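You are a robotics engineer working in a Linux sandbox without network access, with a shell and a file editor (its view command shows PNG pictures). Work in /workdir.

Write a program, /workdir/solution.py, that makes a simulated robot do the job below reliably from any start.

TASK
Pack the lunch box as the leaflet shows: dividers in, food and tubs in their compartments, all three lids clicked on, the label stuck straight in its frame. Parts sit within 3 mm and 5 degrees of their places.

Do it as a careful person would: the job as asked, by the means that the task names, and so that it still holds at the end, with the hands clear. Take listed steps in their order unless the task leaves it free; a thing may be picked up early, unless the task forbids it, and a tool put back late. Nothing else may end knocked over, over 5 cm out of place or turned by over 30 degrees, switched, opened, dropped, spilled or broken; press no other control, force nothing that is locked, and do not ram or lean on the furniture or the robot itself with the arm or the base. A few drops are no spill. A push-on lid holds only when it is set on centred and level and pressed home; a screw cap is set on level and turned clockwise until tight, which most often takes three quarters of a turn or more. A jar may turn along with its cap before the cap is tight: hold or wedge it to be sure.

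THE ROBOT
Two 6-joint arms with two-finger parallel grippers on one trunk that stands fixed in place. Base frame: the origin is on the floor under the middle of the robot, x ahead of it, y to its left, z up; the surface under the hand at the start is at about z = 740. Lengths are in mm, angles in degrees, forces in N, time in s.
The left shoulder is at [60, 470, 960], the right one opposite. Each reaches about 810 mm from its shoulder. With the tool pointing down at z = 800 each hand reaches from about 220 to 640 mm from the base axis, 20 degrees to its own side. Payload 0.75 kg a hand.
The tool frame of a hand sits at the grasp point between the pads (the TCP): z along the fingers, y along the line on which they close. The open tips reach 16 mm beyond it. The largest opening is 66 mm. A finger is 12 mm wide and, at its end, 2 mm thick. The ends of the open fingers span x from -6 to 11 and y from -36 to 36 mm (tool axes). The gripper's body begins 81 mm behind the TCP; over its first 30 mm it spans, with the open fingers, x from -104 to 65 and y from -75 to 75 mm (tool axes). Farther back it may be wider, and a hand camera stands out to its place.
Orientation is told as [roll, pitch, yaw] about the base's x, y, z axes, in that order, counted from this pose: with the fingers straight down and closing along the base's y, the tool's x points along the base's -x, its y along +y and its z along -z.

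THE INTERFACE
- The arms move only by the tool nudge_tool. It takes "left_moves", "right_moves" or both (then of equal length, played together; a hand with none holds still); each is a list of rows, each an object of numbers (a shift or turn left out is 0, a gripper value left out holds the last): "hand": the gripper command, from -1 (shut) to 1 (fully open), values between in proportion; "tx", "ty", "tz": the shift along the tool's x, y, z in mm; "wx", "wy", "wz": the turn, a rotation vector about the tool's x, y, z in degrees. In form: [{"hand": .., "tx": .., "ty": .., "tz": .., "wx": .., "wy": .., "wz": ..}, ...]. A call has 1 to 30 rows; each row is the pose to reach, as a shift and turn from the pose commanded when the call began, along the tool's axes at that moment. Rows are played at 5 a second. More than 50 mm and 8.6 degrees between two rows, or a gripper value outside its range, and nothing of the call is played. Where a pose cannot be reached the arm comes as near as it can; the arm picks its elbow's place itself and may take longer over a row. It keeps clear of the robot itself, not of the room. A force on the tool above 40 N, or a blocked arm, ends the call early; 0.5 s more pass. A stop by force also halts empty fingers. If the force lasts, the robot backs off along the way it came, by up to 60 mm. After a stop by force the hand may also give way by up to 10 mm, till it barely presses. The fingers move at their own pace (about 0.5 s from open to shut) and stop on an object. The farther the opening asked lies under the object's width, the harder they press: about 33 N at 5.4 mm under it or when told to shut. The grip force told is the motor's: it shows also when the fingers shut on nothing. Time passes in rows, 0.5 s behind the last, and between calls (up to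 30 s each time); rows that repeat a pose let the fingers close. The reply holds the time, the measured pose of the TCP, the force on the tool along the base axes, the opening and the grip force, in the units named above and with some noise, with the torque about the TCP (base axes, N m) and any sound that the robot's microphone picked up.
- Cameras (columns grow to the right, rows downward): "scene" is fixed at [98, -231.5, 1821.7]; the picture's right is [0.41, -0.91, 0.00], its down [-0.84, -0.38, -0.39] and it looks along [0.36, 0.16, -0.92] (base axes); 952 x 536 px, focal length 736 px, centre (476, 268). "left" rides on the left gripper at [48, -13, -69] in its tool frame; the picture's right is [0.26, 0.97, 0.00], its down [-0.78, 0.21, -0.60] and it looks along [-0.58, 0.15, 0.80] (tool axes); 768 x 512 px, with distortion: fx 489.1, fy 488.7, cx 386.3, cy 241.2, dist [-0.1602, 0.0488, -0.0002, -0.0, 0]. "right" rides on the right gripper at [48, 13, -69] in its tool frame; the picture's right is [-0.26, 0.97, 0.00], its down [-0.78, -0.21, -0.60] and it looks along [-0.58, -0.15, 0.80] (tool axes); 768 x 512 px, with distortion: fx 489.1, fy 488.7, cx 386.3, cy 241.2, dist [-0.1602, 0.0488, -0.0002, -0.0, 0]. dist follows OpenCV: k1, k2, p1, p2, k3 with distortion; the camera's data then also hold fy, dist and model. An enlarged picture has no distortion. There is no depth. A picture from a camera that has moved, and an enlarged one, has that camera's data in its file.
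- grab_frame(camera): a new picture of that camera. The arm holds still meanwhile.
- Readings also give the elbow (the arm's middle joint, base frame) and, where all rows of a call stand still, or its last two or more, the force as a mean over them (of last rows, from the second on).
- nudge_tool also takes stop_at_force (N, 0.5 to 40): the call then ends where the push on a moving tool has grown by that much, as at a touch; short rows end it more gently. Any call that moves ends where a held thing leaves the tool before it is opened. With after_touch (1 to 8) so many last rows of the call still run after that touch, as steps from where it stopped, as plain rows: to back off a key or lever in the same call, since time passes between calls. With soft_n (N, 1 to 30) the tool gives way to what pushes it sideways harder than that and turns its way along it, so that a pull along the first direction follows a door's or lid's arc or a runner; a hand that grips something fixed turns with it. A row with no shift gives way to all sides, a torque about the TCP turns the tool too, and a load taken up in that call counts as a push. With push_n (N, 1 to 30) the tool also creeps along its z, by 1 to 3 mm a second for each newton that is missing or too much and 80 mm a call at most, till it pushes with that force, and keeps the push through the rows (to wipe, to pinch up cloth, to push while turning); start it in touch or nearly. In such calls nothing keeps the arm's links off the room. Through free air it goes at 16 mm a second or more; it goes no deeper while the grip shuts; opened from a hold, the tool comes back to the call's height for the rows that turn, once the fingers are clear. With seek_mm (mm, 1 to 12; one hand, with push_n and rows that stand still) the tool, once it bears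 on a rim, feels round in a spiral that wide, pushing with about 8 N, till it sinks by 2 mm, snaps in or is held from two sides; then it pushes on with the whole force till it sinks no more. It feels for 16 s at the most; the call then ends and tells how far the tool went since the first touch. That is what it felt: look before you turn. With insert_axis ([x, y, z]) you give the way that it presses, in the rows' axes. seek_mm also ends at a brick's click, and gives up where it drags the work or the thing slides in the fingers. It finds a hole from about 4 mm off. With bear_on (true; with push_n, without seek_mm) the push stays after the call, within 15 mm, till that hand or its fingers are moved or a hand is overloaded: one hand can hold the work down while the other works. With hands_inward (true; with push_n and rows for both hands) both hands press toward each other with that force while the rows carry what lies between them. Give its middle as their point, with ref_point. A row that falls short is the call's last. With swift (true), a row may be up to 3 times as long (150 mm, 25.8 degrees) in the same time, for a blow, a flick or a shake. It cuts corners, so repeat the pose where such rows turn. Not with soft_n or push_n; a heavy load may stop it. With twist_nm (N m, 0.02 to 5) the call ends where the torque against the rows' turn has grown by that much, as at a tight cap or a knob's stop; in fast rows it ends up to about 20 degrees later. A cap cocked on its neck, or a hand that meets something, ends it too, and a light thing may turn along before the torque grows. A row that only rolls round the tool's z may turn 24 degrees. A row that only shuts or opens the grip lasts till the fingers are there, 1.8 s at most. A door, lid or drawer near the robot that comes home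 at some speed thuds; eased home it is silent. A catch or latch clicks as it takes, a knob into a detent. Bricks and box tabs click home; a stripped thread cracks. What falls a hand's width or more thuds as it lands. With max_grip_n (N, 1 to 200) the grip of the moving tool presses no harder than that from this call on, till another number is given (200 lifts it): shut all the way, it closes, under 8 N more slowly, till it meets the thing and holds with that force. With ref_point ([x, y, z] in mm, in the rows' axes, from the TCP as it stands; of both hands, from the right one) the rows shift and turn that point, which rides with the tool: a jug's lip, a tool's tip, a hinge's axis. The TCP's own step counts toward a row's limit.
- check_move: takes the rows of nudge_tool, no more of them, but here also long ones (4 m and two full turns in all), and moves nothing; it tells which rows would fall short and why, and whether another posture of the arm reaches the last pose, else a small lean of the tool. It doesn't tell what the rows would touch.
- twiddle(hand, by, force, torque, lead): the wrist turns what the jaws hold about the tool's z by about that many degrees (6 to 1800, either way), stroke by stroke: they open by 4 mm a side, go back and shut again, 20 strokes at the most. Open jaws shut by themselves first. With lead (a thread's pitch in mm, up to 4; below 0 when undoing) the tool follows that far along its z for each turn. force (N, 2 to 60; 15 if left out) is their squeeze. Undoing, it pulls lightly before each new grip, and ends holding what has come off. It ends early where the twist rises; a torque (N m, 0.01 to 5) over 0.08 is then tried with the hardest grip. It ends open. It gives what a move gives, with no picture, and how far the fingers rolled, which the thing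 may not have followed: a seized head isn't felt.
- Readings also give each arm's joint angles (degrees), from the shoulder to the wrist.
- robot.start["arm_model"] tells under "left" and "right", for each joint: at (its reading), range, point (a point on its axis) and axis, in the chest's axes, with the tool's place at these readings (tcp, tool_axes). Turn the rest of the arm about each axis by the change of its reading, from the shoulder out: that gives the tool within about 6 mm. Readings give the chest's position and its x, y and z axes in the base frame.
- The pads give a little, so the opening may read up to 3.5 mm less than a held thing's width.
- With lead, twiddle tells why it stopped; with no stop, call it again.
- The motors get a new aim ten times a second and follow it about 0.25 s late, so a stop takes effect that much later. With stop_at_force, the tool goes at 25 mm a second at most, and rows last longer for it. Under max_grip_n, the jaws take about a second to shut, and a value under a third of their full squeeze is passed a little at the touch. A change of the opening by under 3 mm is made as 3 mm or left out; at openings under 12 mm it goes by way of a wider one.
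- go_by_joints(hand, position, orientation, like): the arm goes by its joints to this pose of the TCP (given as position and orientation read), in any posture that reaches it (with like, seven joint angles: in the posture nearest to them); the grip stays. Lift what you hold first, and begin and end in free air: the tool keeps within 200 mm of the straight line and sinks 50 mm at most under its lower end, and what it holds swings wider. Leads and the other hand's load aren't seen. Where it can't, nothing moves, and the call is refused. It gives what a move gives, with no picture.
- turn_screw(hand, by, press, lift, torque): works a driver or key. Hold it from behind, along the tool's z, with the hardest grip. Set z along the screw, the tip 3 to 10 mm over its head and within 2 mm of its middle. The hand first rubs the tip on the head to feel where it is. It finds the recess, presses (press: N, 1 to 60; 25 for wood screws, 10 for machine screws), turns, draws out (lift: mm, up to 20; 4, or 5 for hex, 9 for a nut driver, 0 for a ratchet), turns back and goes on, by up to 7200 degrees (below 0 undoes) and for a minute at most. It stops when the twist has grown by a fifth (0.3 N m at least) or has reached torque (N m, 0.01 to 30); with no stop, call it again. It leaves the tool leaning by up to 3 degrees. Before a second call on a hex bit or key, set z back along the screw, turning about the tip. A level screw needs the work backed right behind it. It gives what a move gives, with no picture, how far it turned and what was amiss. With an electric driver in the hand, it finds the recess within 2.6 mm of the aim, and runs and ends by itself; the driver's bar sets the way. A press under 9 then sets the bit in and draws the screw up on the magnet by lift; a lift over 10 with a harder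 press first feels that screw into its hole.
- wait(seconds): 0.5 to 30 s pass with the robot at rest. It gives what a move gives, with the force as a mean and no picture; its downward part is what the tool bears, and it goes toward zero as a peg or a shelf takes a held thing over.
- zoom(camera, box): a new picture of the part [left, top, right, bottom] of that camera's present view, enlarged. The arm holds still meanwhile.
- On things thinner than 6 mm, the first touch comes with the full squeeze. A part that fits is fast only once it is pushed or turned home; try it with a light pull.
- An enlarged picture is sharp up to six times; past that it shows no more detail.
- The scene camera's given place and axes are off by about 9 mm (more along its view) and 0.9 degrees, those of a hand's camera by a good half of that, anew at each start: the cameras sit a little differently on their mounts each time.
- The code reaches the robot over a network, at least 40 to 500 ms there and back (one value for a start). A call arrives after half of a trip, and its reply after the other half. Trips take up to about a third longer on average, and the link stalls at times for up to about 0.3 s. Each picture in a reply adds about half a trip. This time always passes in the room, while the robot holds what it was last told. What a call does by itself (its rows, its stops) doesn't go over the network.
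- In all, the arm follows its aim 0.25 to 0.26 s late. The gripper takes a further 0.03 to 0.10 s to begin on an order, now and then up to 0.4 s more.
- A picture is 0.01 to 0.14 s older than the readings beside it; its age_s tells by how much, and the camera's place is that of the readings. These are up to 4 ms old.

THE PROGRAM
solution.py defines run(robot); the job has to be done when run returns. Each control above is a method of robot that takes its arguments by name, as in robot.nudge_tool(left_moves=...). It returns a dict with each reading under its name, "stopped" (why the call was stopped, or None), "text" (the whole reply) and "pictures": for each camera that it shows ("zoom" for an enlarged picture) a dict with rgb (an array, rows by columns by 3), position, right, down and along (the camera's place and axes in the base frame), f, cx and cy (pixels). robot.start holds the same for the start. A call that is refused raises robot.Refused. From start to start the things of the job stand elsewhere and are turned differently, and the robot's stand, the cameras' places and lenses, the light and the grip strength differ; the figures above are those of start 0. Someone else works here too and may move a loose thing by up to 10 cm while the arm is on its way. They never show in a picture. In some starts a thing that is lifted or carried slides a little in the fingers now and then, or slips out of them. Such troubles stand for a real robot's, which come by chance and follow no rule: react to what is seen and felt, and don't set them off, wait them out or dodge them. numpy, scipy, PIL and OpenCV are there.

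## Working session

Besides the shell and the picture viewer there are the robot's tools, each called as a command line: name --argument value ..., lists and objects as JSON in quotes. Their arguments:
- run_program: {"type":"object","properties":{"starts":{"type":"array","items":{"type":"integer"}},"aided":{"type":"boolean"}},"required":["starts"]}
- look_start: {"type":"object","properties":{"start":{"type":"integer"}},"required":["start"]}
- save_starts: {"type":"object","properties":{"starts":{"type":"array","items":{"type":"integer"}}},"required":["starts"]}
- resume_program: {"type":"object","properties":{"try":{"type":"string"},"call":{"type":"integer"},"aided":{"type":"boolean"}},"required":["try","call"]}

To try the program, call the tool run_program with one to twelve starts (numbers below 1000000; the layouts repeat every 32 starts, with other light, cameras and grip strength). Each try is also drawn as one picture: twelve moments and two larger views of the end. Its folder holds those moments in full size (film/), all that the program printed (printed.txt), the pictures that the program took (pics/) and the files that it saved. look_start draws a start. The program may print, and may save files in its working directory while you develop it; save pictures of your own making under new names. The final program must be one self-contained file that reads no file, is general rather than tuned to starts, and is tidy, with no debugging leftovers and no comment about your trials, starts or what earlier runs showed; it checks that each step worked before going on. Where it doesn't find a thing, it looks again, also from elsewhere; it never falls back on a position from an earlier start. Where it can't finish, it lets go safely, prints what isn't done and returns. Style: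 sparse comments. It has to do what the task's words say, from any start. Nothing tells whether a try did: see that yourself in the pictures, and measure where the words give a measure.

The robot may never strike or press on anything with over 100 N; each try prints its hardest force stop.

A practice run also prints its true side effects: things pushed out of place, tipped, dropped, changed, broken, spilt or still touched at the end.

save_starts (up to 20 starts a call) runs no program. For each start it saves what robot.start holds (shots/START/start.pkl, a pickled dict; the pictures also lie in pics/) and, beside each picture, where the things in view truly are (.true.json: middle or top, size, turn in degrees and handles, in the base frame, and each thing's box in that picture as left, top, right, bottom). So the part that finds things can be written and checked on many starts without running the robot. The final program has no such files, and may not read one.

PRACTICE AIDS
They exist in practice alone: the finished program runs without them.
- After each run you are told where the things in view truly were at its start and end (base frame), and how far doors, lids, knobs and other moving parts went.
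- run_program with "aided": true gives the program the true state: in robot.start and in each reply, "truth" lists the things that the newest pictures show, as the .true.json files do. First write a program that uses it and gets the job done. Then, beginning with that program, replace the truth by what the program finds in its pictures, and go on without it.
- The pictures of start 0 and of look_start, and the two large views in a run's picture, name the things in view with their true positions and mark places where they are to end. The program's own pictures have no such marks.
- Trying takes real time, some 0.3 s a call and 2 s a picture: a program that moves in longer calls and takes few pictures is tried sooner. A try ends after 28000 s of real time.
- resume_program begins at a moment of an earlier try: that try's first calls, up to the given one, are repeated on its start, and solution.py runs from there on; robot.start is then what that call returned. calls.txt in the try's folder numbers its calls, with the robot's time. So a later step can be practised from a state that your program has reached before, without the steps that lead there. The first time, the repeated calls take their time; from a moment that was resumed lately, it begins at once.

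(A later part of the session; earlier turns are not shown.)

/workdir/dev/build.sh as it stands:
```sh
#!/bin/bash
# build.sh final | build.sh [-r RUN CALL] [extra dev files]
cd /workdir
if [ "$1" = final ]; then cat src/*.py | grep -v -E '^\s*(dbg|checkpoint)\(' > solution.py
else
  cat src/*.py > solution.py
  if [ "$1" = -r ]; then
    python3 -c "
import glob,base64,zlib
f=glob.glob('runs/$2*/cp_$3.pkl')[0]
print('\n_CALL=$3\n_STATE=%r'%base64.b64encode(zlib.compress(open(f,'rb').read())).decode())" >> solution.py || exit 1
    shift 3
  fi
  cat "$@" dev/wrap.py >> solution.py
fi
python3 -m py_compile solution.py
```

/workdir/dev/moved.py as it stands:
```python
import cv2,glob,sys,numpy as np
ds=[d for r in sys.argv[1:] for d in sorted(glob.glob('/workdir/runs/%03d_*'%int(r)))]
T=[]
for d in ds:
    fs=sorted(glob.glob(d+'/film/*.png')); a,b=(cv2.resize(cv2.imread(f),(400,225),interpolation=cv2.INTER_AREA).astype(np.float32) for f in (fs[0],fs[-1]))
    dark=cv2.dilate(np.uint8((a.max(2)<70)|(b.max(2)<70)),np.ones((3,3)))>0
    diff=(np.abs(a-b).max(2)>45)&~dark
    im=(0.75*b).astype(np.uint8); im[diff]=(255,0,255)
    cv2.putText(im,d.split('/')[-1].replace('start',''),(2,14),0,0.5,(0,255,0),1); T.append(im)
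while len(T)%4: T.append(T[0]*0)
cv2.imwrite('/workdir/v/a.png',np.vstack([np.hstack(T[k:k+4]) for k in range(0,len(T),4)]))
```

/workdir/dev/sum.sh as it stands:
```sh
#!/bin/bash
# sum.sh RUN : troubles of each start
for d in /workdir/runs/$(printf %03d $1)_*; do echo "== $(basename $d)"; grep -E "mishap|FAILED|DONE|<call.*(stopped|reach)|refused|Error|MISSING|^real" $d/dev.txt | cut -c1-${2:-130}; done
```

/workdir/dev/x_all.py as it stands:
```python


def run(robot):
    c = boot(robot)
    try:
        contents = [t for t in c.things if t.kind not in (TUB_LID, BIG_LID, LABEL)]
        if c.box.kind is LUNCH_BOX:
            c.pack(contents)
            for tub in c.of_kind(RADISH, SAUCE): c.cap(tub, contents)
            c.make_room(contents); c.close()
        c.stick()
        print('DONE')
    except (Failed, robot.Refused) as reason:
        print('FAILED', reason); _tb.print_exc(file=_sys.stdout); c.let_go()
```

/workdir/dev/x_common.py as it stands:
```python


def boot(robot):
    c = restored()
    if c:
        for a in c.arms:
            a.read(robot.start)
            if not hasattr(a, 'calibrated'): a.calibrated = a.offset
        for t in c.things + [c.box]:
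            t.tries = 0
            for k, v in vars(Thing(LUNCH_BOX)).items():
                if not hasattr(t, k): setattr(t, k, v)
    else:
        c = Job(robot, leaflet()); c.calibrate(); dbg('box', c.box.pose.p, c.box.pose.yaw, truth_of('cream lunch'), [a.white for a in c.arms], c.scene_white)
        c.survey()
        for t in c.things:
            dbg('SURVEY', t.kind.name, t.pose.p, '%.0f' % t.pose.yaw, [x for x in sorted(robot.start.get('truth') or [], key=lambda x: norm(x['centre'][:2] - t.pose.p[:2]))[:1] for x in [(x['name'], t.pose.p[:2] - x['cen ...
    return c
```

View /workdir/v/a.png

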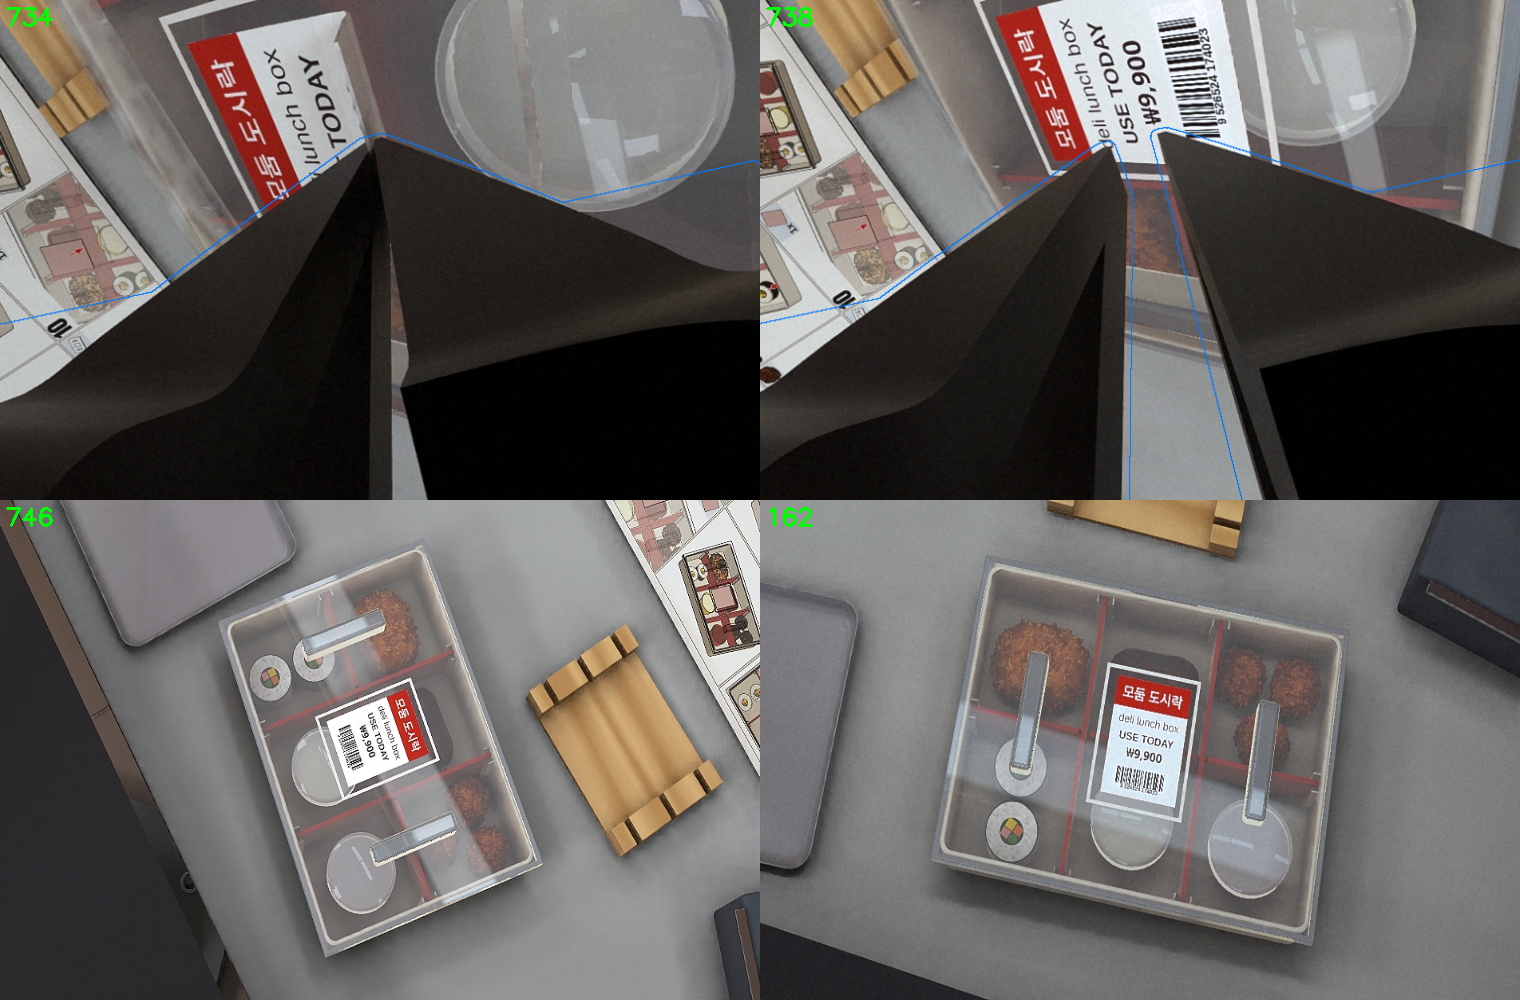

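```bash
cd /workdir && dev/build.sh dev/x_common.py dev/x_all.py
```

```text
(no output)
```

run_program --starts '[161,115,203,296,170,171,172,173,174,175,176,177]' --aided true

```text
start 161: the program ran to its end; ended at 2551 s after 1060 calls; force stops 0; side effects: none; picture: runs/076_start161/film.png
truly, at the start (base frame, mm): cream lunch box middle [331.0, -161.0, 765.0], turned -104.0 degrees; long divider middle [563.0, -192.0, 766.0], turned -79.0 degrees; short divider middle [494.0, -206.0, 766.0], turned -79.0 degrees; short divider middle [529.0, -199.0, 766.0], turned -79.0 degrees; small croquette middle [302.0, 250.0, 759.0], turned -90.0 degrees; glazed rib middle [303.0, 150.0, 758.0], turned -90.0 degrees; rice roll slice middle [304.0, 54.0, 755.0], turned -90.0 degrees; rice roll slice middle [228.0, 54.0, 755.0], turned -90.0 degrees; chicken bite middle [225.0, 253.0, 758.0], turned -90.0 degrees; chicken bite middle [225.0, 186.0, 758.0], turned -90.0 degrees; chicken bite middle [225.0, 119.0, 758.0], turned -90.0 degrees; radish tub middle [399.0, 78.0, 755.0], turned 167.0 degrees; sauce tub middle [495.0, 86.0, 755.0], turned -13.0 degrees; lunch box label middle [494.0, -418.0, 815.0], turned -94.0 degrees; round tub lid middle [534.0, -22.0, 745.0], turned 98.0 degrees; round tub lid middle [498.0, 228.0, 745.0], turned -130.0 degrees
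truly, at the end (base frame, mm): cream lunch box middle [331.0, -167.0, 765.0], turned -103.0 degrees; long divider middle [332.0, -167.0, 764.0], turned -103.0 degrees; short divider middle [341.0, -128.0, 764.0], turned -13.0 degrees; short divider middle [322.0, -207.0, 764.0], turned -13.0 degrees; small croquette middle [391.0, -99.0, 759.0], turned 75.0 degrees; glazed rib middle [372.0, -177.0, 758.0], turned 77.0 degrees; rice roll slice middle [328.0, -83.0, 755.0], turned -103.0 degrees; rice roll slice middle [289.0, -75.0, 755.0], turned -103.0 degrees; chicken bite middle [378.0, -242.0, 758.0], turned -90.0 degrees; chicken bite middle [368.0, -278.0, 758.0], turned -103.0 degrees; chicken bite middle [337.0, -251.0, 758.0], turned -103.0 degrees; radish tub middle [291.0, -157.0, 759.0], turned 166.0 degrees; sauce tub middle [271.0, -236.0, 759.0], turned -102.0 degrees; lunch box label middle [330.0, -168.0, 793.0], turned -103.0 degrees; round tub lid middle [291.0, -157.0, 773.0], turned 100.0 degrees; round tub lid middle [271.0, -236.0, 773.0], turned 172.0 degrees

start 115: the program ran to its end; ended at 2150 s after 940 calls; force stops 0; side effects: none; picture: runs/076_start115/film.png
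truly, at the start (base frame, mm): cream lunch box middle [345.0, -5.0, 765.0], turned 90.0 degrees; long divider middle [565.0, 4.0, 766.0], turned -90.0 degrees; short divider middle [495.0, 4.0, 766.0], turned -90.0 degrees; short divider middle [530.0, 4.0, 766.0], turned -90.0 degrees; small croquette middle [315.0, 397.0, 759.0], turned -83.0 degrees; glazed rib middle [327.0, 297.0, 758.0], turned -83.0 degrees; rice roll slice middle [338.0, 203.0, 755.0], turned -83.0 degrees; rice roll slice middle [263.0, 194.0, 755.0], turned -83.0 degrees; chicken bite middle [237.0, 392.0, 758.0], turned -83.0 degrees; chicken bite middle [245.0, 325.0, 758.0], turned -83.0 degrees; chicken bite middle [253.0, 259.0, 758.0], turned -83.0 degrees; radish tub middle [520.0, 464.0, 755.0], turned 89.0 degrees; sauce tub middle [440.0, 283.0, 755.0], turned -99.0 degrees; lunch box label middle [467.0, -235.0, 815.0], turned -75.0 degrees; round tub lid middle [526.0, 183.0, 745.0], turned 85.0 degrees; round tub lid middle [695.0, 310.0, 745.0], turned 130.0 degrees
truly, at the end (base frame, mm): cream lunch box middle [345.0, -15.0, 765.0], turned 90.0 degrees; long divider middle [345.0, -15.0, 764.0], turned -90.0 degrees; short divider middle [345.0, 26.0, 764.0], turned 0.0 degrees; short divider middle [345.0, -56.0, 764.0], turned 0.0 degrees; small croquette middle [389.0, 66.0, 759.0], turned -89.0 degrees; glazed rib middle [387.0, -14.0, 758.0], turned -89.0 degrees; rice roll slice middle [281.0, 66.0, 755.0], turned -99.0 degrees; rice roll slice middle [322.0, 63.0, 755.0], turned -81.0 degrees; chicken bite middle [370.0, -95.0, 758.0], turned 23.0 degrees; chicken bite middle [408.0, -114.0, 758.0], turned 129.0 degrees; chicken bite middle [406.0, -75.0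, 758.0], turned -172.0 degrees; radish tub middle [302.0, -15.0, 759.0], turned 29.0 degrees; sauce tub middle [302.0, -93.0, 759.0], turned -143.0 degrees; lunch box label middle [346.0, -16.0, 793.0], turned -89.0 degrees; round tub lid middle [302.0, -15.0, 773.0], turned 55.0 degrees; round tub lid middle [302.0, -93.0, 773.0], turned 42.0 degrees

start 203: the program ran to its end; ended at 2387 s after 1011 calls; force stops 0; side effects: none; picture: runs/076_start203/film.png
truly, at the start (base frame, mm): cream lunch box middle [419.0, -227.0, 765.0], turned 104.0 degrees; long divider middle [663.0, -173.0, 766.0], turned -86.0 degrees; short divider middle [594.0, -179.0, 766.0], turned -86.0 degrees; short divider middle [628.0, -176.0, 766.0], turned -86.0 degrees; small croquette middle [399.0, 226.0, 759.0], turned -89.0 degrees; glazed rib middle [401.0, 126.0, 758.0], turned -89.0 degrees; rice roll slice middle [402.0, 31.0, 755.0], turned -89.0 degrees; rice roll slice middle [326.0, 30.0, 755.0], turned -89.0 degrees; chicken bite middle [322.0, 229.0, 758.0], turned -89.0 degrees; chicken bite middle [322.0, 162.0, 758.0], turned -89.0 degrees; chicken bite middle [323.0, 95.0, 758.0], turned -89.0 degrees; radish tub middle [560.0, 102.0, 755.0], turned -74.0 degrees; sauce tub middle [526.0, -31.0, 755.0], turned 1.0 degrees; lunch box label middle [609.0, -417.0, 815.0], turned -89.0 degrees; round tub lid middle [654.0, 102.0, 745.0], turned -85.0 degrees; round tub lid middle [608.0, 235.0, 745.0], turned -36.0 degrees
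truly, at the end (base frame, mm): cream lunch box middle [409.0, -226.0, 765.0], turned 103.0 degrees; long divider middle [410.0, -226.0, 764.0], turned -77.0 degrees; short divider middle [419.0, -265.0, 764.0], turned 13.0 degrees; short divider middle [401.0, -186.0, 764.0], turned 13.0 degrees; small croquette middle [433.0, -138.0, 759.0], turned -77.0 degrees; glazed rib middle [452.0, -217.0, 758.0], turned -77.0 degrees; rice roll slice middle [369.0, -154.0, 755.0], turned -121.0 degrees; rice roll slice middle [329.0, -161.0, 755.0], turned -105.0 degrees; chicken bite middle [491.0, -309.0, 758.0], turned -136.0 degrees; chicken bite middle [451.0, -299.0, 758.0], turned -121.0 degrees; chicken bite middle [482.0, -272.0, 758.0], turned -123.0 degrees; radish tub middle [368.0, -235.0, 759.0], turned -121.0 degrees; sauce tub middle [384.0, -314.0, 759.0], turned -2.0 degrees; lunch box label middle [411.0, -226.0, 793.0], turned -77.0 degrees; round tub lid middle [368.0, -235.0, 773.0], turned -133.0 degrees; round tub lid middle [384.0, -314.0, 773.0], turned -113.0 degrees

start 296: the program ran to its end; ended at 2136 s after 1061 calls; force stops 0; side effects: none; picture: runs/076_start296/film.png
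truly, at the start (base frame, mm): cream lunch box middle [366.0, -174.0, 765.0], turned -8.0 degrees; long divider middle [602.0, -125.0, 766.0], turned -90.0 degrees; short divider middle [532.0, -125.0, 766.0], turned -90.0 degrees; short divider middle [567.0, -125.0, 766.0], turned -90.0 degrees; small croquette middle [350.0, 251.0, 759.0], turned -89.0 degrees; glazed rib middle [351.0, 151.0, 758.0], turned -89.0 degrees; rice roll slice middle [352.0, 56.0, 755.0], turned -89.0 degrees; rice roll slice middle [276.0, 55.0, 755.0], turned -89.0 degrees; chicken bite middle [272.0, 254.0, 758.0], turned -89.0 degrees; chicken bite middle [272.0, 187.0, 758.0], turned -89.0 degrees; chicken bite middle [273.0, 120.0, 758.0], turned -89.0 degrees; radish tub middle [476.0, 39.0, 755.0], turned 63.0 degrees; sauce tub middle [579.0, 38.0, 755.0], turned 1.0 degrees; lunch box label middle [486.0, -458.0, 815.0], turned -79.0 degrees; round tub lid middle [733.0, 214.0, 745.0], turned -175.0 degrees; round tub lid middle [599.0, 274.0, 745.0], turned 104.0 degrees
truly, at the end (base frame, mm): cream lunch box middle [361.0, -170.0, 765.0], turned -11.0 degrees; long divider middle [361.0, -170.0, 764.0], turned -11.0 degrees; short divider middle [401.0, -178.0, 764.0], turned -101.0 degrees; short divider middle [321.0, -163.0, 764.0], turned -101.0 degrees; small croquette middle [292.0, -112.0, 759.0], turned -11.0 degrees; glazed rib middle [369.0, -128.0, 758.0], turned -11.0 degrees; rice roll slice middle [271.0, -216.0, 755.0], turned -102.0 degrees; rice roll slice middle [278.0, -178.0, 755.0], turned -101.0 degrees; chicken bite middle [432.0, -123.0, 758.0], turned 154.0 degrees; chicken bite middle [445.0, -161.0, 758.0], turned -87.0 degrees; chicken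 bite middle [471.0, -129.0, 758.0], turned -125.0 degrees; radish tub middle [353.0, -211.0, 759.0], turned 24.0 degrees; sauce tub middle [431.0, -228.0, 759.0], turned -54.0 degrees; lunch box label middle [362.0, -170.0, 793.0], turned -11.0 degrees; round tub lid middle [353.0, -211.0, 773.0], turned 53.0 degrees; round tub lid middle [431.0, -228.0, 773.0], turned 48.0 degrees

start 170: the program ran to its end; ended at 1466 s after 781 calls; force stops 0; side effects: none; picture: runs/076_start170/film.png
truly, at the start (base frame, mm): cream lunch box middle [297.0, -54.0, 765.0], turned -83.0 degrees; long divider middle [521.0, -130.0, 766.0], turned -97.0 degrees; short divider middle [452.0, -121.0, 766.0], turned -97.0 degrees; short divider middle [487.0, -125.0, 766.0], turned -97.0 degrees; small croquette middle [313.0, 365.0, 759.0], turned -88.0 degrees; glazed rib middle [316.0, 265.0, 758.0], turned -88.0 degrees; rice roll slice middle [318.0, 170.0, 755.0], turned -88.0 degrees; rice roll slice middle [242.0, 168.0, 755.0], turned -88.0 degrees; chicken bite middle [235.0, 368.0, 758.0], turned -88.0 degrees; chicken bite middle [237.0, 301.0, 758.0], turned -88.0 degrees; chicken bite middle [238.0, 234.0, 758.0], turned -88.0 degrees; radish tub middle [427.0, 193.0, 755.0], turned 32.0 degrees; sauce tub middle [471.0, 50.0, 755.0], turned 55.0 degrees; lunch box label middle [473.0, -381.0, 815.0], turned -68.0 degrees; round tub lid middle [558.0, 363.0, 745.0], turned 56.0 degrees; round tub lid middle [612.0, 258.0, 745.0], turned 60.0 degrees
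truly, at the end (base frame, mm): cream lunch box middle [306.0, -54.0, 765.0], turned -81.0 degrees; long divider middle [306.0, -55.0, 764.0], turned -81.0 degrees; short divider middle [312.0, -94.0, 764.0], turned -172.0 degrees; short divider middle [300.0, -15.0, 764.0], turned -171.0 degrees; small croquette middle [337.0, 31.0, 759.0], turned -81.0 degrees; glazed rib middle [348.0, -47.0, 758.0], turned -82.0 degrees; rice roll slice middle [231.0, 15.0, 755.0], turned -126.0 degrees; rice roll slice middle [271.0, 22.0, 755.0], turned -95.0 degrees; chicken bite middle [382.0, -143.0, 758.0], turned -21.0 degrees; chicken bite middle [342.0, -130.0, 758.0], turned 102.0 degrees; chicken bite middle [375.0, -106.0, 758.0], turned -111.0 degrees; radish tub middle [264.0, -60.0, 759.0], turned -3.0 degrees; sauce tub middle [274.0, -140.0, 759.0], turned 33.0 degrees; lunch box label middle [307.0, -55.0, 793.0], turned -81.0 degrees; round tub lid middle [274.0, -140.0, 773.0], turned -11.0 degrees; round tub lid middle [264.0, -60.0, 773.0], turned 9.0 degrees

start 171: the program ran to its end; ended at 1456 s after 757 calls; force stops 0; side effects: none; picture: runs/076_start171/film.png
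truly, at the start (base frame, mm): cream lunch box middle [419.0, -227.0, 765.0], turned 104.0 degrees; long divider middle [663.0, -173.0, 766.0], turned -86.0 degrees; short divider middle [594.0, -179.0, 766.0], turned -86.0 degrees; short divider middle [628.0, -176.0, 766.0], turned -86.0 degrees; small croquette middle [399.0, 226.0, 759.0], turned -89.0 degrees; glazed rib middle [401.0, 126.0, 758.0], turned -89.0 degrees; rice roll slice middle [402.0, 31.0, 755.0], turned -89.0 degrees; rice roll slice middle [326.0, 30.0, 755.0], turned -89.0 degrees; chicken bite middle [322.0, 229.0, 758.0], turned -89.0 degrees; chicken bite middle [322.0, 162.0, 758.0], turned -89.0 degrees; chicken bite middle [323.0, 95.0, 758.0], turned -89.0 degrees; radish tub middle [560.0, 102.0, 755.0], turned -74.0 degrees; sauce tub middle [526.0, -31.0, 755.0], turned 1.0 degrees; lunch box label middle [609.0, -417.0, 815.0], turned -89.0 degrees; round tub lid middle [654.0, 102.0, 745.0], turned -85.0 degrees; round tub lid middle [608.0, 235.0, 745.0], turned -36.0 degrees
truly, at the end (base frame, mm): cream lunch box middle [411.0, -225.0, 765.0], turned 103.0 degrees; long divider middle [411.0, -225.0, 764.0], turned -77.0 degrees; short divider middle [401.0, -185.0, 764.0], turned 13.0 degrees; short divider middle [419.0, -264.0, 764.0], turned 13.0 degrees; small croquette middle [432.0, -136.0, 759.0], turned -76.0 degrees; glazed rib middle [453.0, -213.0, 758.0], turned -76.0 degrees; rice roll slice middle [368.0, -152.0, 755.0], turned -106.0 degrees; rice roll slice middle [330.0, -161.0, 755.0], turned -104.0 degrees; chicken bite middle [454.0, -297.0, 758.0], turned -152.0 degrees; chicken bite middle [493.0, -306.0, 758.0], turned -137.0 degrees; chicken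 bite middle [484.0, -270.0, 758.0], turned -119.0 degrees; radish tub middle [368.0, -235.0, 759.0], turned -120.0 degrees; sauce tub middle [387.0, -313.0, 759.0], turned -16.0 degrees; lunch box label middle [411.0, -225.0, 793.0], turned -77.0 degrees; round tub lid middle [368.0, -235.0, 773.0], turned -147.0 degrees; round tub lid middle [387.0, -313.0, 773.0], turned -114.0 degrees

start 172: the program ran to its end; ended at 1400 s after 682 calls; force stops 0; side effects: none; picture: runs/076_start172/film.png
truly, at the start (base frame, mm): cream lunch box middle [342.0, -215.0, 765.0], turned -88.0 degrees; long divider middle [560.0, -216.0, 766.0], turned -87.0 degrees; short divider middle [490.0, -220.0, 766.0], turned -87.0 degrees; short divider middle [525.0, -218.0, 766.0], turned -87.0 degrees; small croquette middle [323.0, 202.0, 759.0], turned -94.0 degrees; glazed rib middle [316.0, 102.0, 758.0], turned -94.0 degrees; rice roll slice middle [308.0, 7.0, 755.0], turned -94.0 degrees; rice roll slice middle [233.0, 13.0, 755.0], turned -94.0 degrees; chicken bite middle [246.0, 212.0, 758.0], turned -94.0 degrees; chicken bite middle [241.0, 145.0, 758.0], turned -94.0 degrees; chicken bite middle [236.0, 79.0, 758.0], turned -94.0 degrees; radish tub middle [448.0, -43.0, 755.0], turned -2.0 degrees; sauce tub middle [530.0, -7.0, 755.0], turned 124.0 degrees; lunch box label middle [450.0, -484.0, 815.0], turned -121.0 degrees; round tub lid middle [551.0, 159.0, 745.0], turned -109.0 degrees; round tub lid middle [455.0, 97.0, 745.0], turned 156.0 degrees
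truly, at the end (base frame, mm): cream lunch box middle [352.0, -209.0, 765.0], turned -88.0 degrees; long divider middle [352.0, -209.0, 764.0], turned -88.0 degrees; short divider middle [353.0, -249.0, 764.0], turned -178.0 degrees; short divider middle [351.0, -168.0, 764.0], turned -178.0 degrees; small croquette middle [394.0, -127.0, 759.0], turned -88.0 degrees; glazed rib middle [394.0, -209.0, 758.0], turned -88.0 degrees; rice roll slice middle [325.0, -131.0, 755.0], turned -113.0 degrees; rice roll slice middle [287.0, -132.0, 755.0], turned -96.0 degrees; chicken bite middle [415.0, -306.0, 758.0], turned -124.0 degrees; chicken bite middle [380.0, -289.0, 758.0], turned -138.0 degrees; chicken bite middle [415.0, -269.0, 758.0], turned 148.0 degrees; radish tub middle [308.0, -211.0, 759.0], turned 0.0 degrees; sauce tub middle [312.0, -290.0, 759.0], turned 110.0 degrees; lunch box label middle [352.0, -209.0, 793.0], turned -88.0 degrees; round tub lid middle [312.0, -290.0, 773.0], turned -168.0 degrees; round tub lid middle [308.0, -211.0, 773.0], turned 114.0 degrees

start 173: the program ran to its end; ended at 1587 s after 780 calls; force stops 0; side effects: none; picture: runs/076_start173/film.png
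truly, at the start (base frame, mm): cream lunch box middle [301.0, -120.0, 765.0], turned -101.0 degrees; long divider middle [571.0, -221.0, 766.0], turned -101.0 degrees; short divider middle [502.0, -207.0, 766.0], turned -101.0 degrees; short divider middle [536.0, -214.0, 766.0], turned -101.0 degrees; small croquette middle [306.0, 319.0, 759.0], turned -83.0 degrees; glazed rib middle [318.0, 220.0, 758.0], turned -83.0 degrees; rice roll slice middle [329.0, 126.0, 755.0], turned -83.0 degrees; rice roll slice middle [254.0, 117.0, 755.0], turned -83.0 degrees; chicken bite middle [228.0, 314.0, 758.0], turned -83.0 degrees; chicken bite middle [236.0, 248.0, 758.0], turned -83.0 degrees; chicken bite middle [244.0, 181.0, 758.0], turned -83.0 degrees; radish tub middle [540.0, 58.0, 755.0], turned -78.0 degrees; sauce tub middle [656.0, 165.0, 755.0], turned 135.0 degrees; lunch box label middle [529.0, -416.0, 815.0], turned -112.0 degrees; round tub lid middle [443.0, 373.0, 745.0], turned 81.0 degrees; round tub lid middle [494.0, 222.0, 745.0], turned -2.0 degrees
truly, at the end (base frame, mm): cream lunch box middle [306.0, -114.0, 765.0], turned -101.0 degrees; long divider middle [306.0, -114.0, 764.0], turned -101.0 degrees; short divider middle [298.0, -154.0, 764.0], turned 169.0 degrees; short divider middle [314.0, -74.0, 764.0], turned -11.0 degrees; small croquette middle [362.0, -44.0, 759.0], turned -100.0 degrees; glazed rib middle [348.0, -120.0, 758.0], turned 80.0 degrees; rice roll slice middle [298.0, -32.0, 755.0], turned -92.0 degrees; rice roll slice middle [258.0, -25.0, 755.0], turned -92.0 degrees; chicken bite middle [354.0, -184.0, 758.0], turned -2.0 degrees; chicken bite middle [316.0, -198.0, 758.0], turned -121.0 degrees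; chicken bite middle [349.0, -223.0, 758.0], turned -63.0 degrees; radish tub middle [265.0, -107.0, 759.0], turned -118.0 degrees; sauce tub middle [249.0, -185.0, 759.0], turned 126.0 degrees; lunch box label middle [306.0, -114.0, 793.0], turned -101.0 degrees; round tub lid middle [249.0, -185.0, 773.0], turned 85.0 degrees; round tub lid middle [265.0, -107.0, 773.0], turned -42.0 degrees

start 174: the program ran to its end; ended at 1372 s after 796 calls; force stops 0; side effects: none; picture: runs/076_start174/film.png
truly, at the start (base frame, mm): cream lunch box middle [418.0, -158.0, 765.0], turned -4.0 degrees; long divider middle [667.0, -200.0, 766.0], turned -89.0 degrees; short divider middle [597.0, -201.0, 766.0], turned -89.0 degrees; short divider middle [632.0, -200.0, 766.0], turned -89.0 degrees; small croquette middle [400.0, 307.0, 759.0], turned -90.0 degrees; glazed rib middle [400.0, 208.0, 758.0], turned -90.0 degrees; rice roll slice middle [399.0, 112.0, 755.0], turned -90.0 degrees; rice roll slice middle [323.0, 113.0, 755.0], turned -90.0 degrees; chicken bite middle [322.0, 312.0, 758.0], turned -90.0 degrees; chicken bite middle [322.0, 245.0, 758.0], turned -90.0 degrees; chicken bite middle [322.0, 178.0, 758.0], turned -90.0 degrees; radish tub middle [530.0, 116.0, 755.0], turned -122.0 degrees; sauce tub middle [526.0, 212.0, 755.0], turned -103.0 degrees; lunch box label middle [606.0, -472.0, 815.0], turned -56.0 degrees; round tub lid middle [477.0, -8.0, 745.0], turned 10.0 degrees; round tub lid middle [696.0, 220.0, 745.0], turned 168.0 degrees
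truly, at the end (base frame, mm): cream lunch box middle [411.0, -153.0, 765.0], turned -6.0 degrees; long divider middle [411.0, -153.0, 764.0], turned -6.0 degrees; short divider middle [451.0, -158.0, 764.0], turned -96.0 degrees; short divider middle [370.0, -148.0, 764.0], turned -96.0 degrees; small croquette middle [337.0, -102.0, 759.0], turned -6.0 degrees; glazed rib middle [416.0, -111.0, 758.0], turned -7.0 degrees; rice roll slice middle [329.0, -168.0, 755.0], turned -109.0 degrees; rice roll slice middle [326.0, -207.0, 755.0], turned -119.0 degrees; chicken bite middle [494.0, -137.0, 758.0], turned -141.0 degrees; chicken bite middle [517.0, -102.0, 758.0], turned -83.0 degrees; chicken bite middle [477.0, -98.0, 758.0], turned -141.0 degrees; radish tub middle [406.0, -196.0, 759.0], turned -157.0 degrees; sauce tub middle [484.0, -205.0, 759.0], turned -153.0 degrees; lunch box label middle [409.0, -152.0, 793.0], turned -6.0 degrees; round tub lid middle [406.0, -196.0, 773.0], turned 4.0 degrees; round tub lid middle [484.0, -205.0, 773.0], turned 116.0 degrees

start 175: the program ran to its end; ended at 1404 s after 794 calls; force stops 0; side effects: none; picture: runs/076_start175/film.png
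truly, at the start (base frame, mm): cream lunch box middle [357.0, -255.0, 765.0], turned -91.0 degrees; long divider middle [606.0, -163.0, 766.0], turned -91.0 degrees; short divider middle [536.0, -162.0, 766.0], turned -91.0 degrees; short divider middle [571.0, -162.0, 766.0], turned -91.0 degrees; small croquette middle [356.0, 163.0, 759.0], turned -94.0 degrees; glazed rib middle [350.0, 63.0, 758.0], turned -94.0 degrees; rice roll slice middle [343.0, -32.0, 755.0], turned -94.0 degrees; rice roll slice middle [268.0, -27.0, 755.0], turned -94.0 degrees; chicken bite middle [279.0, 172.0, 758.0], turned -94.0 degrees; chicken bite middle [274.0, 105.0, 758.0], turned -94.0 degrees; chicken bite middle [270.0, 38.0, 758.0], turned -94.0 degrees; radish tub middle [547.0, 33.0, 755.0], turned 60.0 degrees; sauce tub middle [580.0, 139.0, 755.0], turned 75.0 degrees; lunch box label middle [531.0, -526.0, 815.0], turned -59.0 degrees; round tub lid middle [510.0, 233.0, 745.0], turned -168.0 degrees; round tub lid middle [486.0, 123.0, 745.0], turned 178.0 degrees
truly, at the end (base frame, mm): cream lunch box middle [357.0, -252.0, 765.0], turned -89.0 degrees; long divider middle [357.0, -252.0, 764.0], turned -89.0 degrees; short divider middle [357.0, -292.0, 764.0], turned -179.0 degrees; short divider middle [356.0, -211.0, 764.0], turned 1.0 degrees; small croquette middle [398.0, -170.0, 759.0], turned -88.0 degrees; glazed rib middle [400.0, -252.0, 758.0], turned -89.0 degrees; rice roll slice middle [332.0, -173.0, 755.0], turned -112.0 degrees; rice roll slice middle [293.0, -173.0, 755.0], turned -100.0 degrees; chicken bite middle [418.0, -349.0, 758.0], turned -106.0 degrees; chicken bite middle [383.0, -332.0, 758.0], turned -137.0 degrees;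 chicken bite middle [418.0, -312.0, 758.0], turned 177.0 degrees; radish tub middle [313.0, -252.0, 759.0], turned 31.0 degrees; sauce tub middle [314.0, -332.0, 759.0], turned 17.0 degrees; lunch box label middle [357.0, -250.0, 793.0], turned -89.0 degrees; round tub lid middle [313.0, -252.0, 773.0], turned 133.0 degrees; round tub lid middle [314.0, -332.0, 773.0], turned 135.0 degrees

start 176: the program ran to its end; ended at 1449 s after 706 calls; force stops 0; side effects: none; picture: runs/076_start176/film.png
truly, at the start (base frame, mm): cream lunch box middle [359.0, -168.0, 765.0], turned 175.0 degrees; long divider middle [632.0, -84.0, 766.0], turned -92.0 degrees; short divider middle [562.0, -81.0, 766.0], turned -92.0 degrees; short divider middle [597.0, -82.0, 766.0], turned -92.0 degrees; small croquette middle [341.0, 278.0, 759.0], turned -87.0 degrees; glazed rib middle [347.0, 178.0, 758.0], turned -87.0 degrees; rice roll slice middle [352.0, 83.0, 755.0], turned -87.0 degrees; rice roll slice middle [277.0, 78.0, 755.0], turned -87.0 degrees; chicken bite middle [263.0, 277.0, 758.0], turned -87.0 degrees; chicken bite middle [267.0, 210.0, 758.0], turned -87.0 degrees; chicken bite middle [271.0, 143.0, 758.0], turned -87.0 degrees; radish tub middle [356.0, -21.0, 755.0], turned -17.0 degrees; sauce tub middle [460.0, 300.0, 755.0], turned 90.0 degrees; lunch box label middle [498.0, -438.0, 815.0], turned -95.0 degrees; round tub lid middle [553.0, 88.0, 745.0], turned -64.0 degrees; round tub lid middle [541.0, 199.0, 745.0], turned -107.0 degrees
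truly, at the end (base frame, mm): cream lunch box middle [357.0, -163.0, 765.0], turned 176.0 degrees; long divider middle [357.0, -163.0, 764.0], turned -4.0 degrees; short divider middle [397.0, -166.0, 764.0], turned -94.0 degrees; short divider middle [316.0, -160.0, 764.0], turned -94.0 degrees; small croquette middle [280.0, -114.0, 759.0], turned -5.0 degrees; glazed rib middle [360.0, -121.0, 758.0], turned -4.0 degrees; rice roll slice middle [273.0, -221.0, 755.0], turned -120.0 degrees; rice roll slice middle [274.0, -181.0, 755.0], turned -105.0 degrees; chicken bite middle [438.0, -143.0, 758.0], turned -123.0 degrees; chicken bite middle [460.0, -107.0, 758.0], turned -91.0 degrees; chicken bite middle [422.0, -107.0, 758.0], turned -89.0 degrees; radish tub middle [354.0, -205.0, 759.0], turned -36.0 degrees; sauce tub middle [434.0, -211.0, 759.0], turned 26.0 degrees; lunch box label middle [357.0, -163.0, 793.0], turned -4.0 degrees; round tub lid middle [354.0, -205.0, 773.0], turned -113.0 degrees; round tub lid middle [434.0, -211.0, 773.0], turned -126.0 degrees

start 177: the program ran to its end; ended at 1471 s after 783 calls; force stops 0; side effects: none; picture: runs/076_start177/film.png
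truly, at the start (base frame, mm): cream lunch box middle [382.0, -129.0, 765.0], turned -91.0 degrees; long divider middle [598.0, -148.0, 766.0], turned -81.0 degrees; short divider middle [529.0, -158.0, 766.0], turned -81.0 degrees; short divider middle [563.0, -153.0, 766.0], turned -81.0 degrees; small croquette middle [340.0, 263.0, 759.0], turned -87.0 degrees; glazed rib middle [345.0, 164.0, 758.0], turned -87.0 degrees; rice roll slice middle [350.0, 69.0, 755.0], turned -87.0 degrees; rice roll slice middle [274.0, 65.0, 755.0], turned -87.0 degrees; chicken bite middle [262.0, 264.0, 758.0], turned -87.0 degrees; chicken bite middle [266.0, 197.0, 758.0], turned -87.0 degrees; chicken bite middle [269.0, 130.0, 758.0], turned -87.0 degrees; radish tub middle [529.0, 55.0, 755.0], turned -131.0 degrees; sauce tub middle [459.0, 216.0, 755.0], turned 56.0 degrees; lunch box label middle [506.0, -368.0, 815.0], turned -100.0 degrees; round tub lid middle [621.0, 29.0, 745.0], turned -6.0 degrees; round tub lid middle [694.0, 167.0, 745.0], turned 11.0 degrees
truly, at the end (base frame, mm): cream lunch box middle [372.0, -122.0, 765.0], turned -91.0 degrees; long divider middle [372.0, -122.0, 764.0], turned -91.0 degrees; short divider middle [371.0, -162.0, 764.0], turned -1.0 degrees; short divider middle [373.0, -81.0, 764.0], turned -1.0 degrees; small croquette middle [416.0, -41.0, 759.0], turned -91.0 degrees; glazed rib middle [415.0, -122.0, 758.0], turned -90.0 degrees; rice roll slice middle [351.0, -42.0, 755.0], turned -88.0 degrees; rice roll slice middle [310.0, -39.0, 755.0], turned -88.0 degrees; chicken bite middle [430.0, -223.0, 758.0], turned -134.0 degrees; chicken bite middle [395.0, -203.0, 758.0], turned -134.0 degrees; chicken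 bite middle [432.0, -184.0, 758.0], turned -149.0 degrees; radish tub middle [330.0, -120.0, 759.0], turned 108.0 degrees; sauce tub middle [326.0, -201.0, 759.0], turned 39.0 degrees; lunch box label middle [372.0, -122.0, 793.0], turned -91.0 degrees; round tub lid middle [326.0, -201.0, 773.0], turned -111.0 degrees; round tub lid middle [330.0, -120.0, 773.0], turned -109.0 degrees
```

```bash
cd /workdir && cp -r src src_076 && dev/sum.sh 76 110 | cut -c1-200 | head -80; python3 dev/score.py 76
```

```text
== 076_start115
[88]    mishap the fingers missed the long divider
[227]    mishap the short divider doesn't meet the wall
[406]    mishap the left hand met something on its way down
[408]    mishap the left hand met something on its way down
[410]    mishap the left hand met something on its way down
[412]    mishap the left hand met something on its way down
DONE
real 2824 s, cpu 444 s, sim 2149.6
== 076_start161
DONE
real 2810 s, cpu 318 s, sim 2550.6
== 076_start170
DONE
real 2248 s, cpu 281 s, sim 1465.2
== 076_start171
   <call 408 t=824.4> stopped in row 6 (right hand): the held thing left the tool; the commanded pose is now t
[408]    mishap the right hand was stopped on its way
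[408]    mishap the right hand was stopped on its way
DONE
real 1987 s, cpu 185 s, sim 1455.4
== 076_start172
DONE
real 1955 s, cpu 195 s, sim 1399.1
== 076_start173
[123]    mishap the short divider doesn't meet the wall
[192]    mishap the croquette isn't where it was
DONE
real 2322 s, cpu 276 s, sim 1586.5
== 076_start174
DONE
real 1896 s, cpu 179 s, sim 1372.2
== 076_start175
DONE
real 1990 s, cpu 184 s, sim 1403.9
== 076_start176
DONE
real 2028 s, cpu 185 s, sim 1447.8
== 076_start177
[381]    mishap the chicken bite isn't where it was
[563]    mishap the fingers missed the tub lid
DONE
real 2099 s, cpu 204 s, sim 1470.9
== 076_start203
DONE
real 2695 s, cpu 236 s, sim 2386.8
== 076_start296
DONE
real 2470 s, cpu 200 s, sim 2136.2
076_start115 landings 2 15 ['label 1.4(1.0,1.0) a1 t0 z793']
076_start161 landings 2 15 ['label 1.4(1.2,-0.7) a0 t0 z793']
076_start170 landings 2 15 ['label 1.4(1.1,0.8) a0 t0 z793']
076_start171 landings 2 15 ['croquette 3.2(-2.0,-2.5) a1 t0 z759', 'rib 2.3(-2.2,0.6) a1 t0 z758', 'slice 2.6(-0.8,-2.5) a0 t0 z755', 'bite 2.6(-2.6,0.2) a0 t0 z758', 'label 0.0(0.0,0.0) a0 t0 z793']
076_start172 landings 2 15 ['bite 2.1(-0.9,-1.9) a0 t0 z758', 'label 0.0(0.0,0.0) a0 t0 z793']
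076_start173 landings 2 15 ['rib 2.2(-2.1,-0.6) a1 t0 z758', 'slice 2.1(1.8,-1.1) a0 t0 z755', 'label 0.0(0.0,0.0) a0 t0 z793']
076_start174 landings 2 15 ['tub 2.2(-2.0,-1.1) a0 t0 z759', 'label 2.2(-2.1,0.8) a0 t0 z793', 'lid 2.2(-2.0,-1.1) a0 t0 z773']
076_start175 landings 5 15 ['bite 2.9(-2.0,-2.2) a0 t0 z758', 'label 2.0(-2.0,0.0) a0 t0 z793']
076_start176 landings 2 15 ['label 0.0(0.0,0.0) a0 t0 z793']
076_start177 landings 2 15 ['label 0.0(0.0,0.0) a0 t0 z793']
076_start203 landings 2 15 ['label 2.0(0.4,1.9) a0 t0 z793']
076_start296 landings 2 15 ['label 1.0(1.0,0.2) a0 t0 z793']
```

```bash
cd /workdir && python3 dev/moved.py 76; cat dev/build.sh; cat dev/score.py
```

```text
#!/bin/bash
# build.sh final | build.sh [-r RUN CALL] [extra dev files]
cd /workdir
if [ "$1" = final ]; then cat src/*.py | grep -v -E '^\s*(dbg|checkpoint)\(' > solution.py
else
  cat src/*.py > solution.py
  if [ "$1" = -r ]; then
    python3 -c "
import glob,base64,zlib
f=glob.glob('runs/$2*/cp_$3.pkl')[0]
print('\n_CALL=$3\n_STATE=%r'%base64.b64encode(zlib.compress(open(f,'rb').read())).decode())" >> solution.py || exit 1
    shift 3
  fi
  cat "$@" dev/wrap.py >> solution.py
fi
python3 -m py_compile solution.py
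exec(open('/workdir/dev/lib.py').read())
import re
W={'long divider':[(0,0)],'short divider':[(-40,0),(40,0)],'small croquette':[(-80,43)],'glazed rib':[(0,43)],'chicken bite':[(61,61.5),(100,61.5),(80.5,25)],
 'rice roll slice':[(-80,-63),(-80,-23)],'radish tub':[(0,-43)],'sauce tub':[(80,-43)],'round tub lid':[(0,-43),(80,-43)],'lunch box label':[(0,0)]}
def score(T):
    b=[t for t in T if 'cream' in t['name']][0]; ins=[t for t in T if t['name'] in W]
    def errs(yaw,c):
        B=standing(*c,0,yaw); out=[]
        for t in ins:
            p=B.inv()(t['centre'])[:2]; e=min((p-w for w in np.array(W[t['name']],float)),key=norm); out.append(e)
        return np.array(out)
    yaw=min((b['yaw'],b['yaw']+180),key=lambda y:np.abs(errs(y,b['centre'][:2])).sum())
    ys=[wrap(t['yaw']-yaw,90) for t in ins if 'divider' in t['name']]+[0,0]; yaw+=np.clip(np.mean(ys),-.5,.5)
    E=errs(yaw,b['centre'][:2]); txt=[]
    for t,e in zip(ins,E):
        a=wrap(t['yaw']-yaw,90) if any(w in t['name'] for w in('croq','rib','label','divider')) else 0
        if norm(e)>2.0 or abs(a)>3 or t.get('tilt',0)>2 or 'label' in t['name']: txt.append('%s %.1f(%.1f,%.1f) a%.0f t%s z%d'%(t['name'].split()[-1],norm(e),*e,a,t.get('tilt'),t['centre'][2]))
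    return len(ins),txt
if __name__=='__main__':
  for d in sorted(glob.glob('/workdir/runs/%03d_*'%int(sys.argv[1]))):
    n=os.path.basename(d); txt=open(d+'/dev.txt').read()
    if 'DONE' not in txt: print(n,'not done'); continue
    T=[r['truth'] for _,_,r in load(n) if r.get('truth') and r['pictures']][-1]
    print(n,'landings',len(re.findall(r'\]       band .* tilt [0-4] ',txt))-1,*score(T))
```

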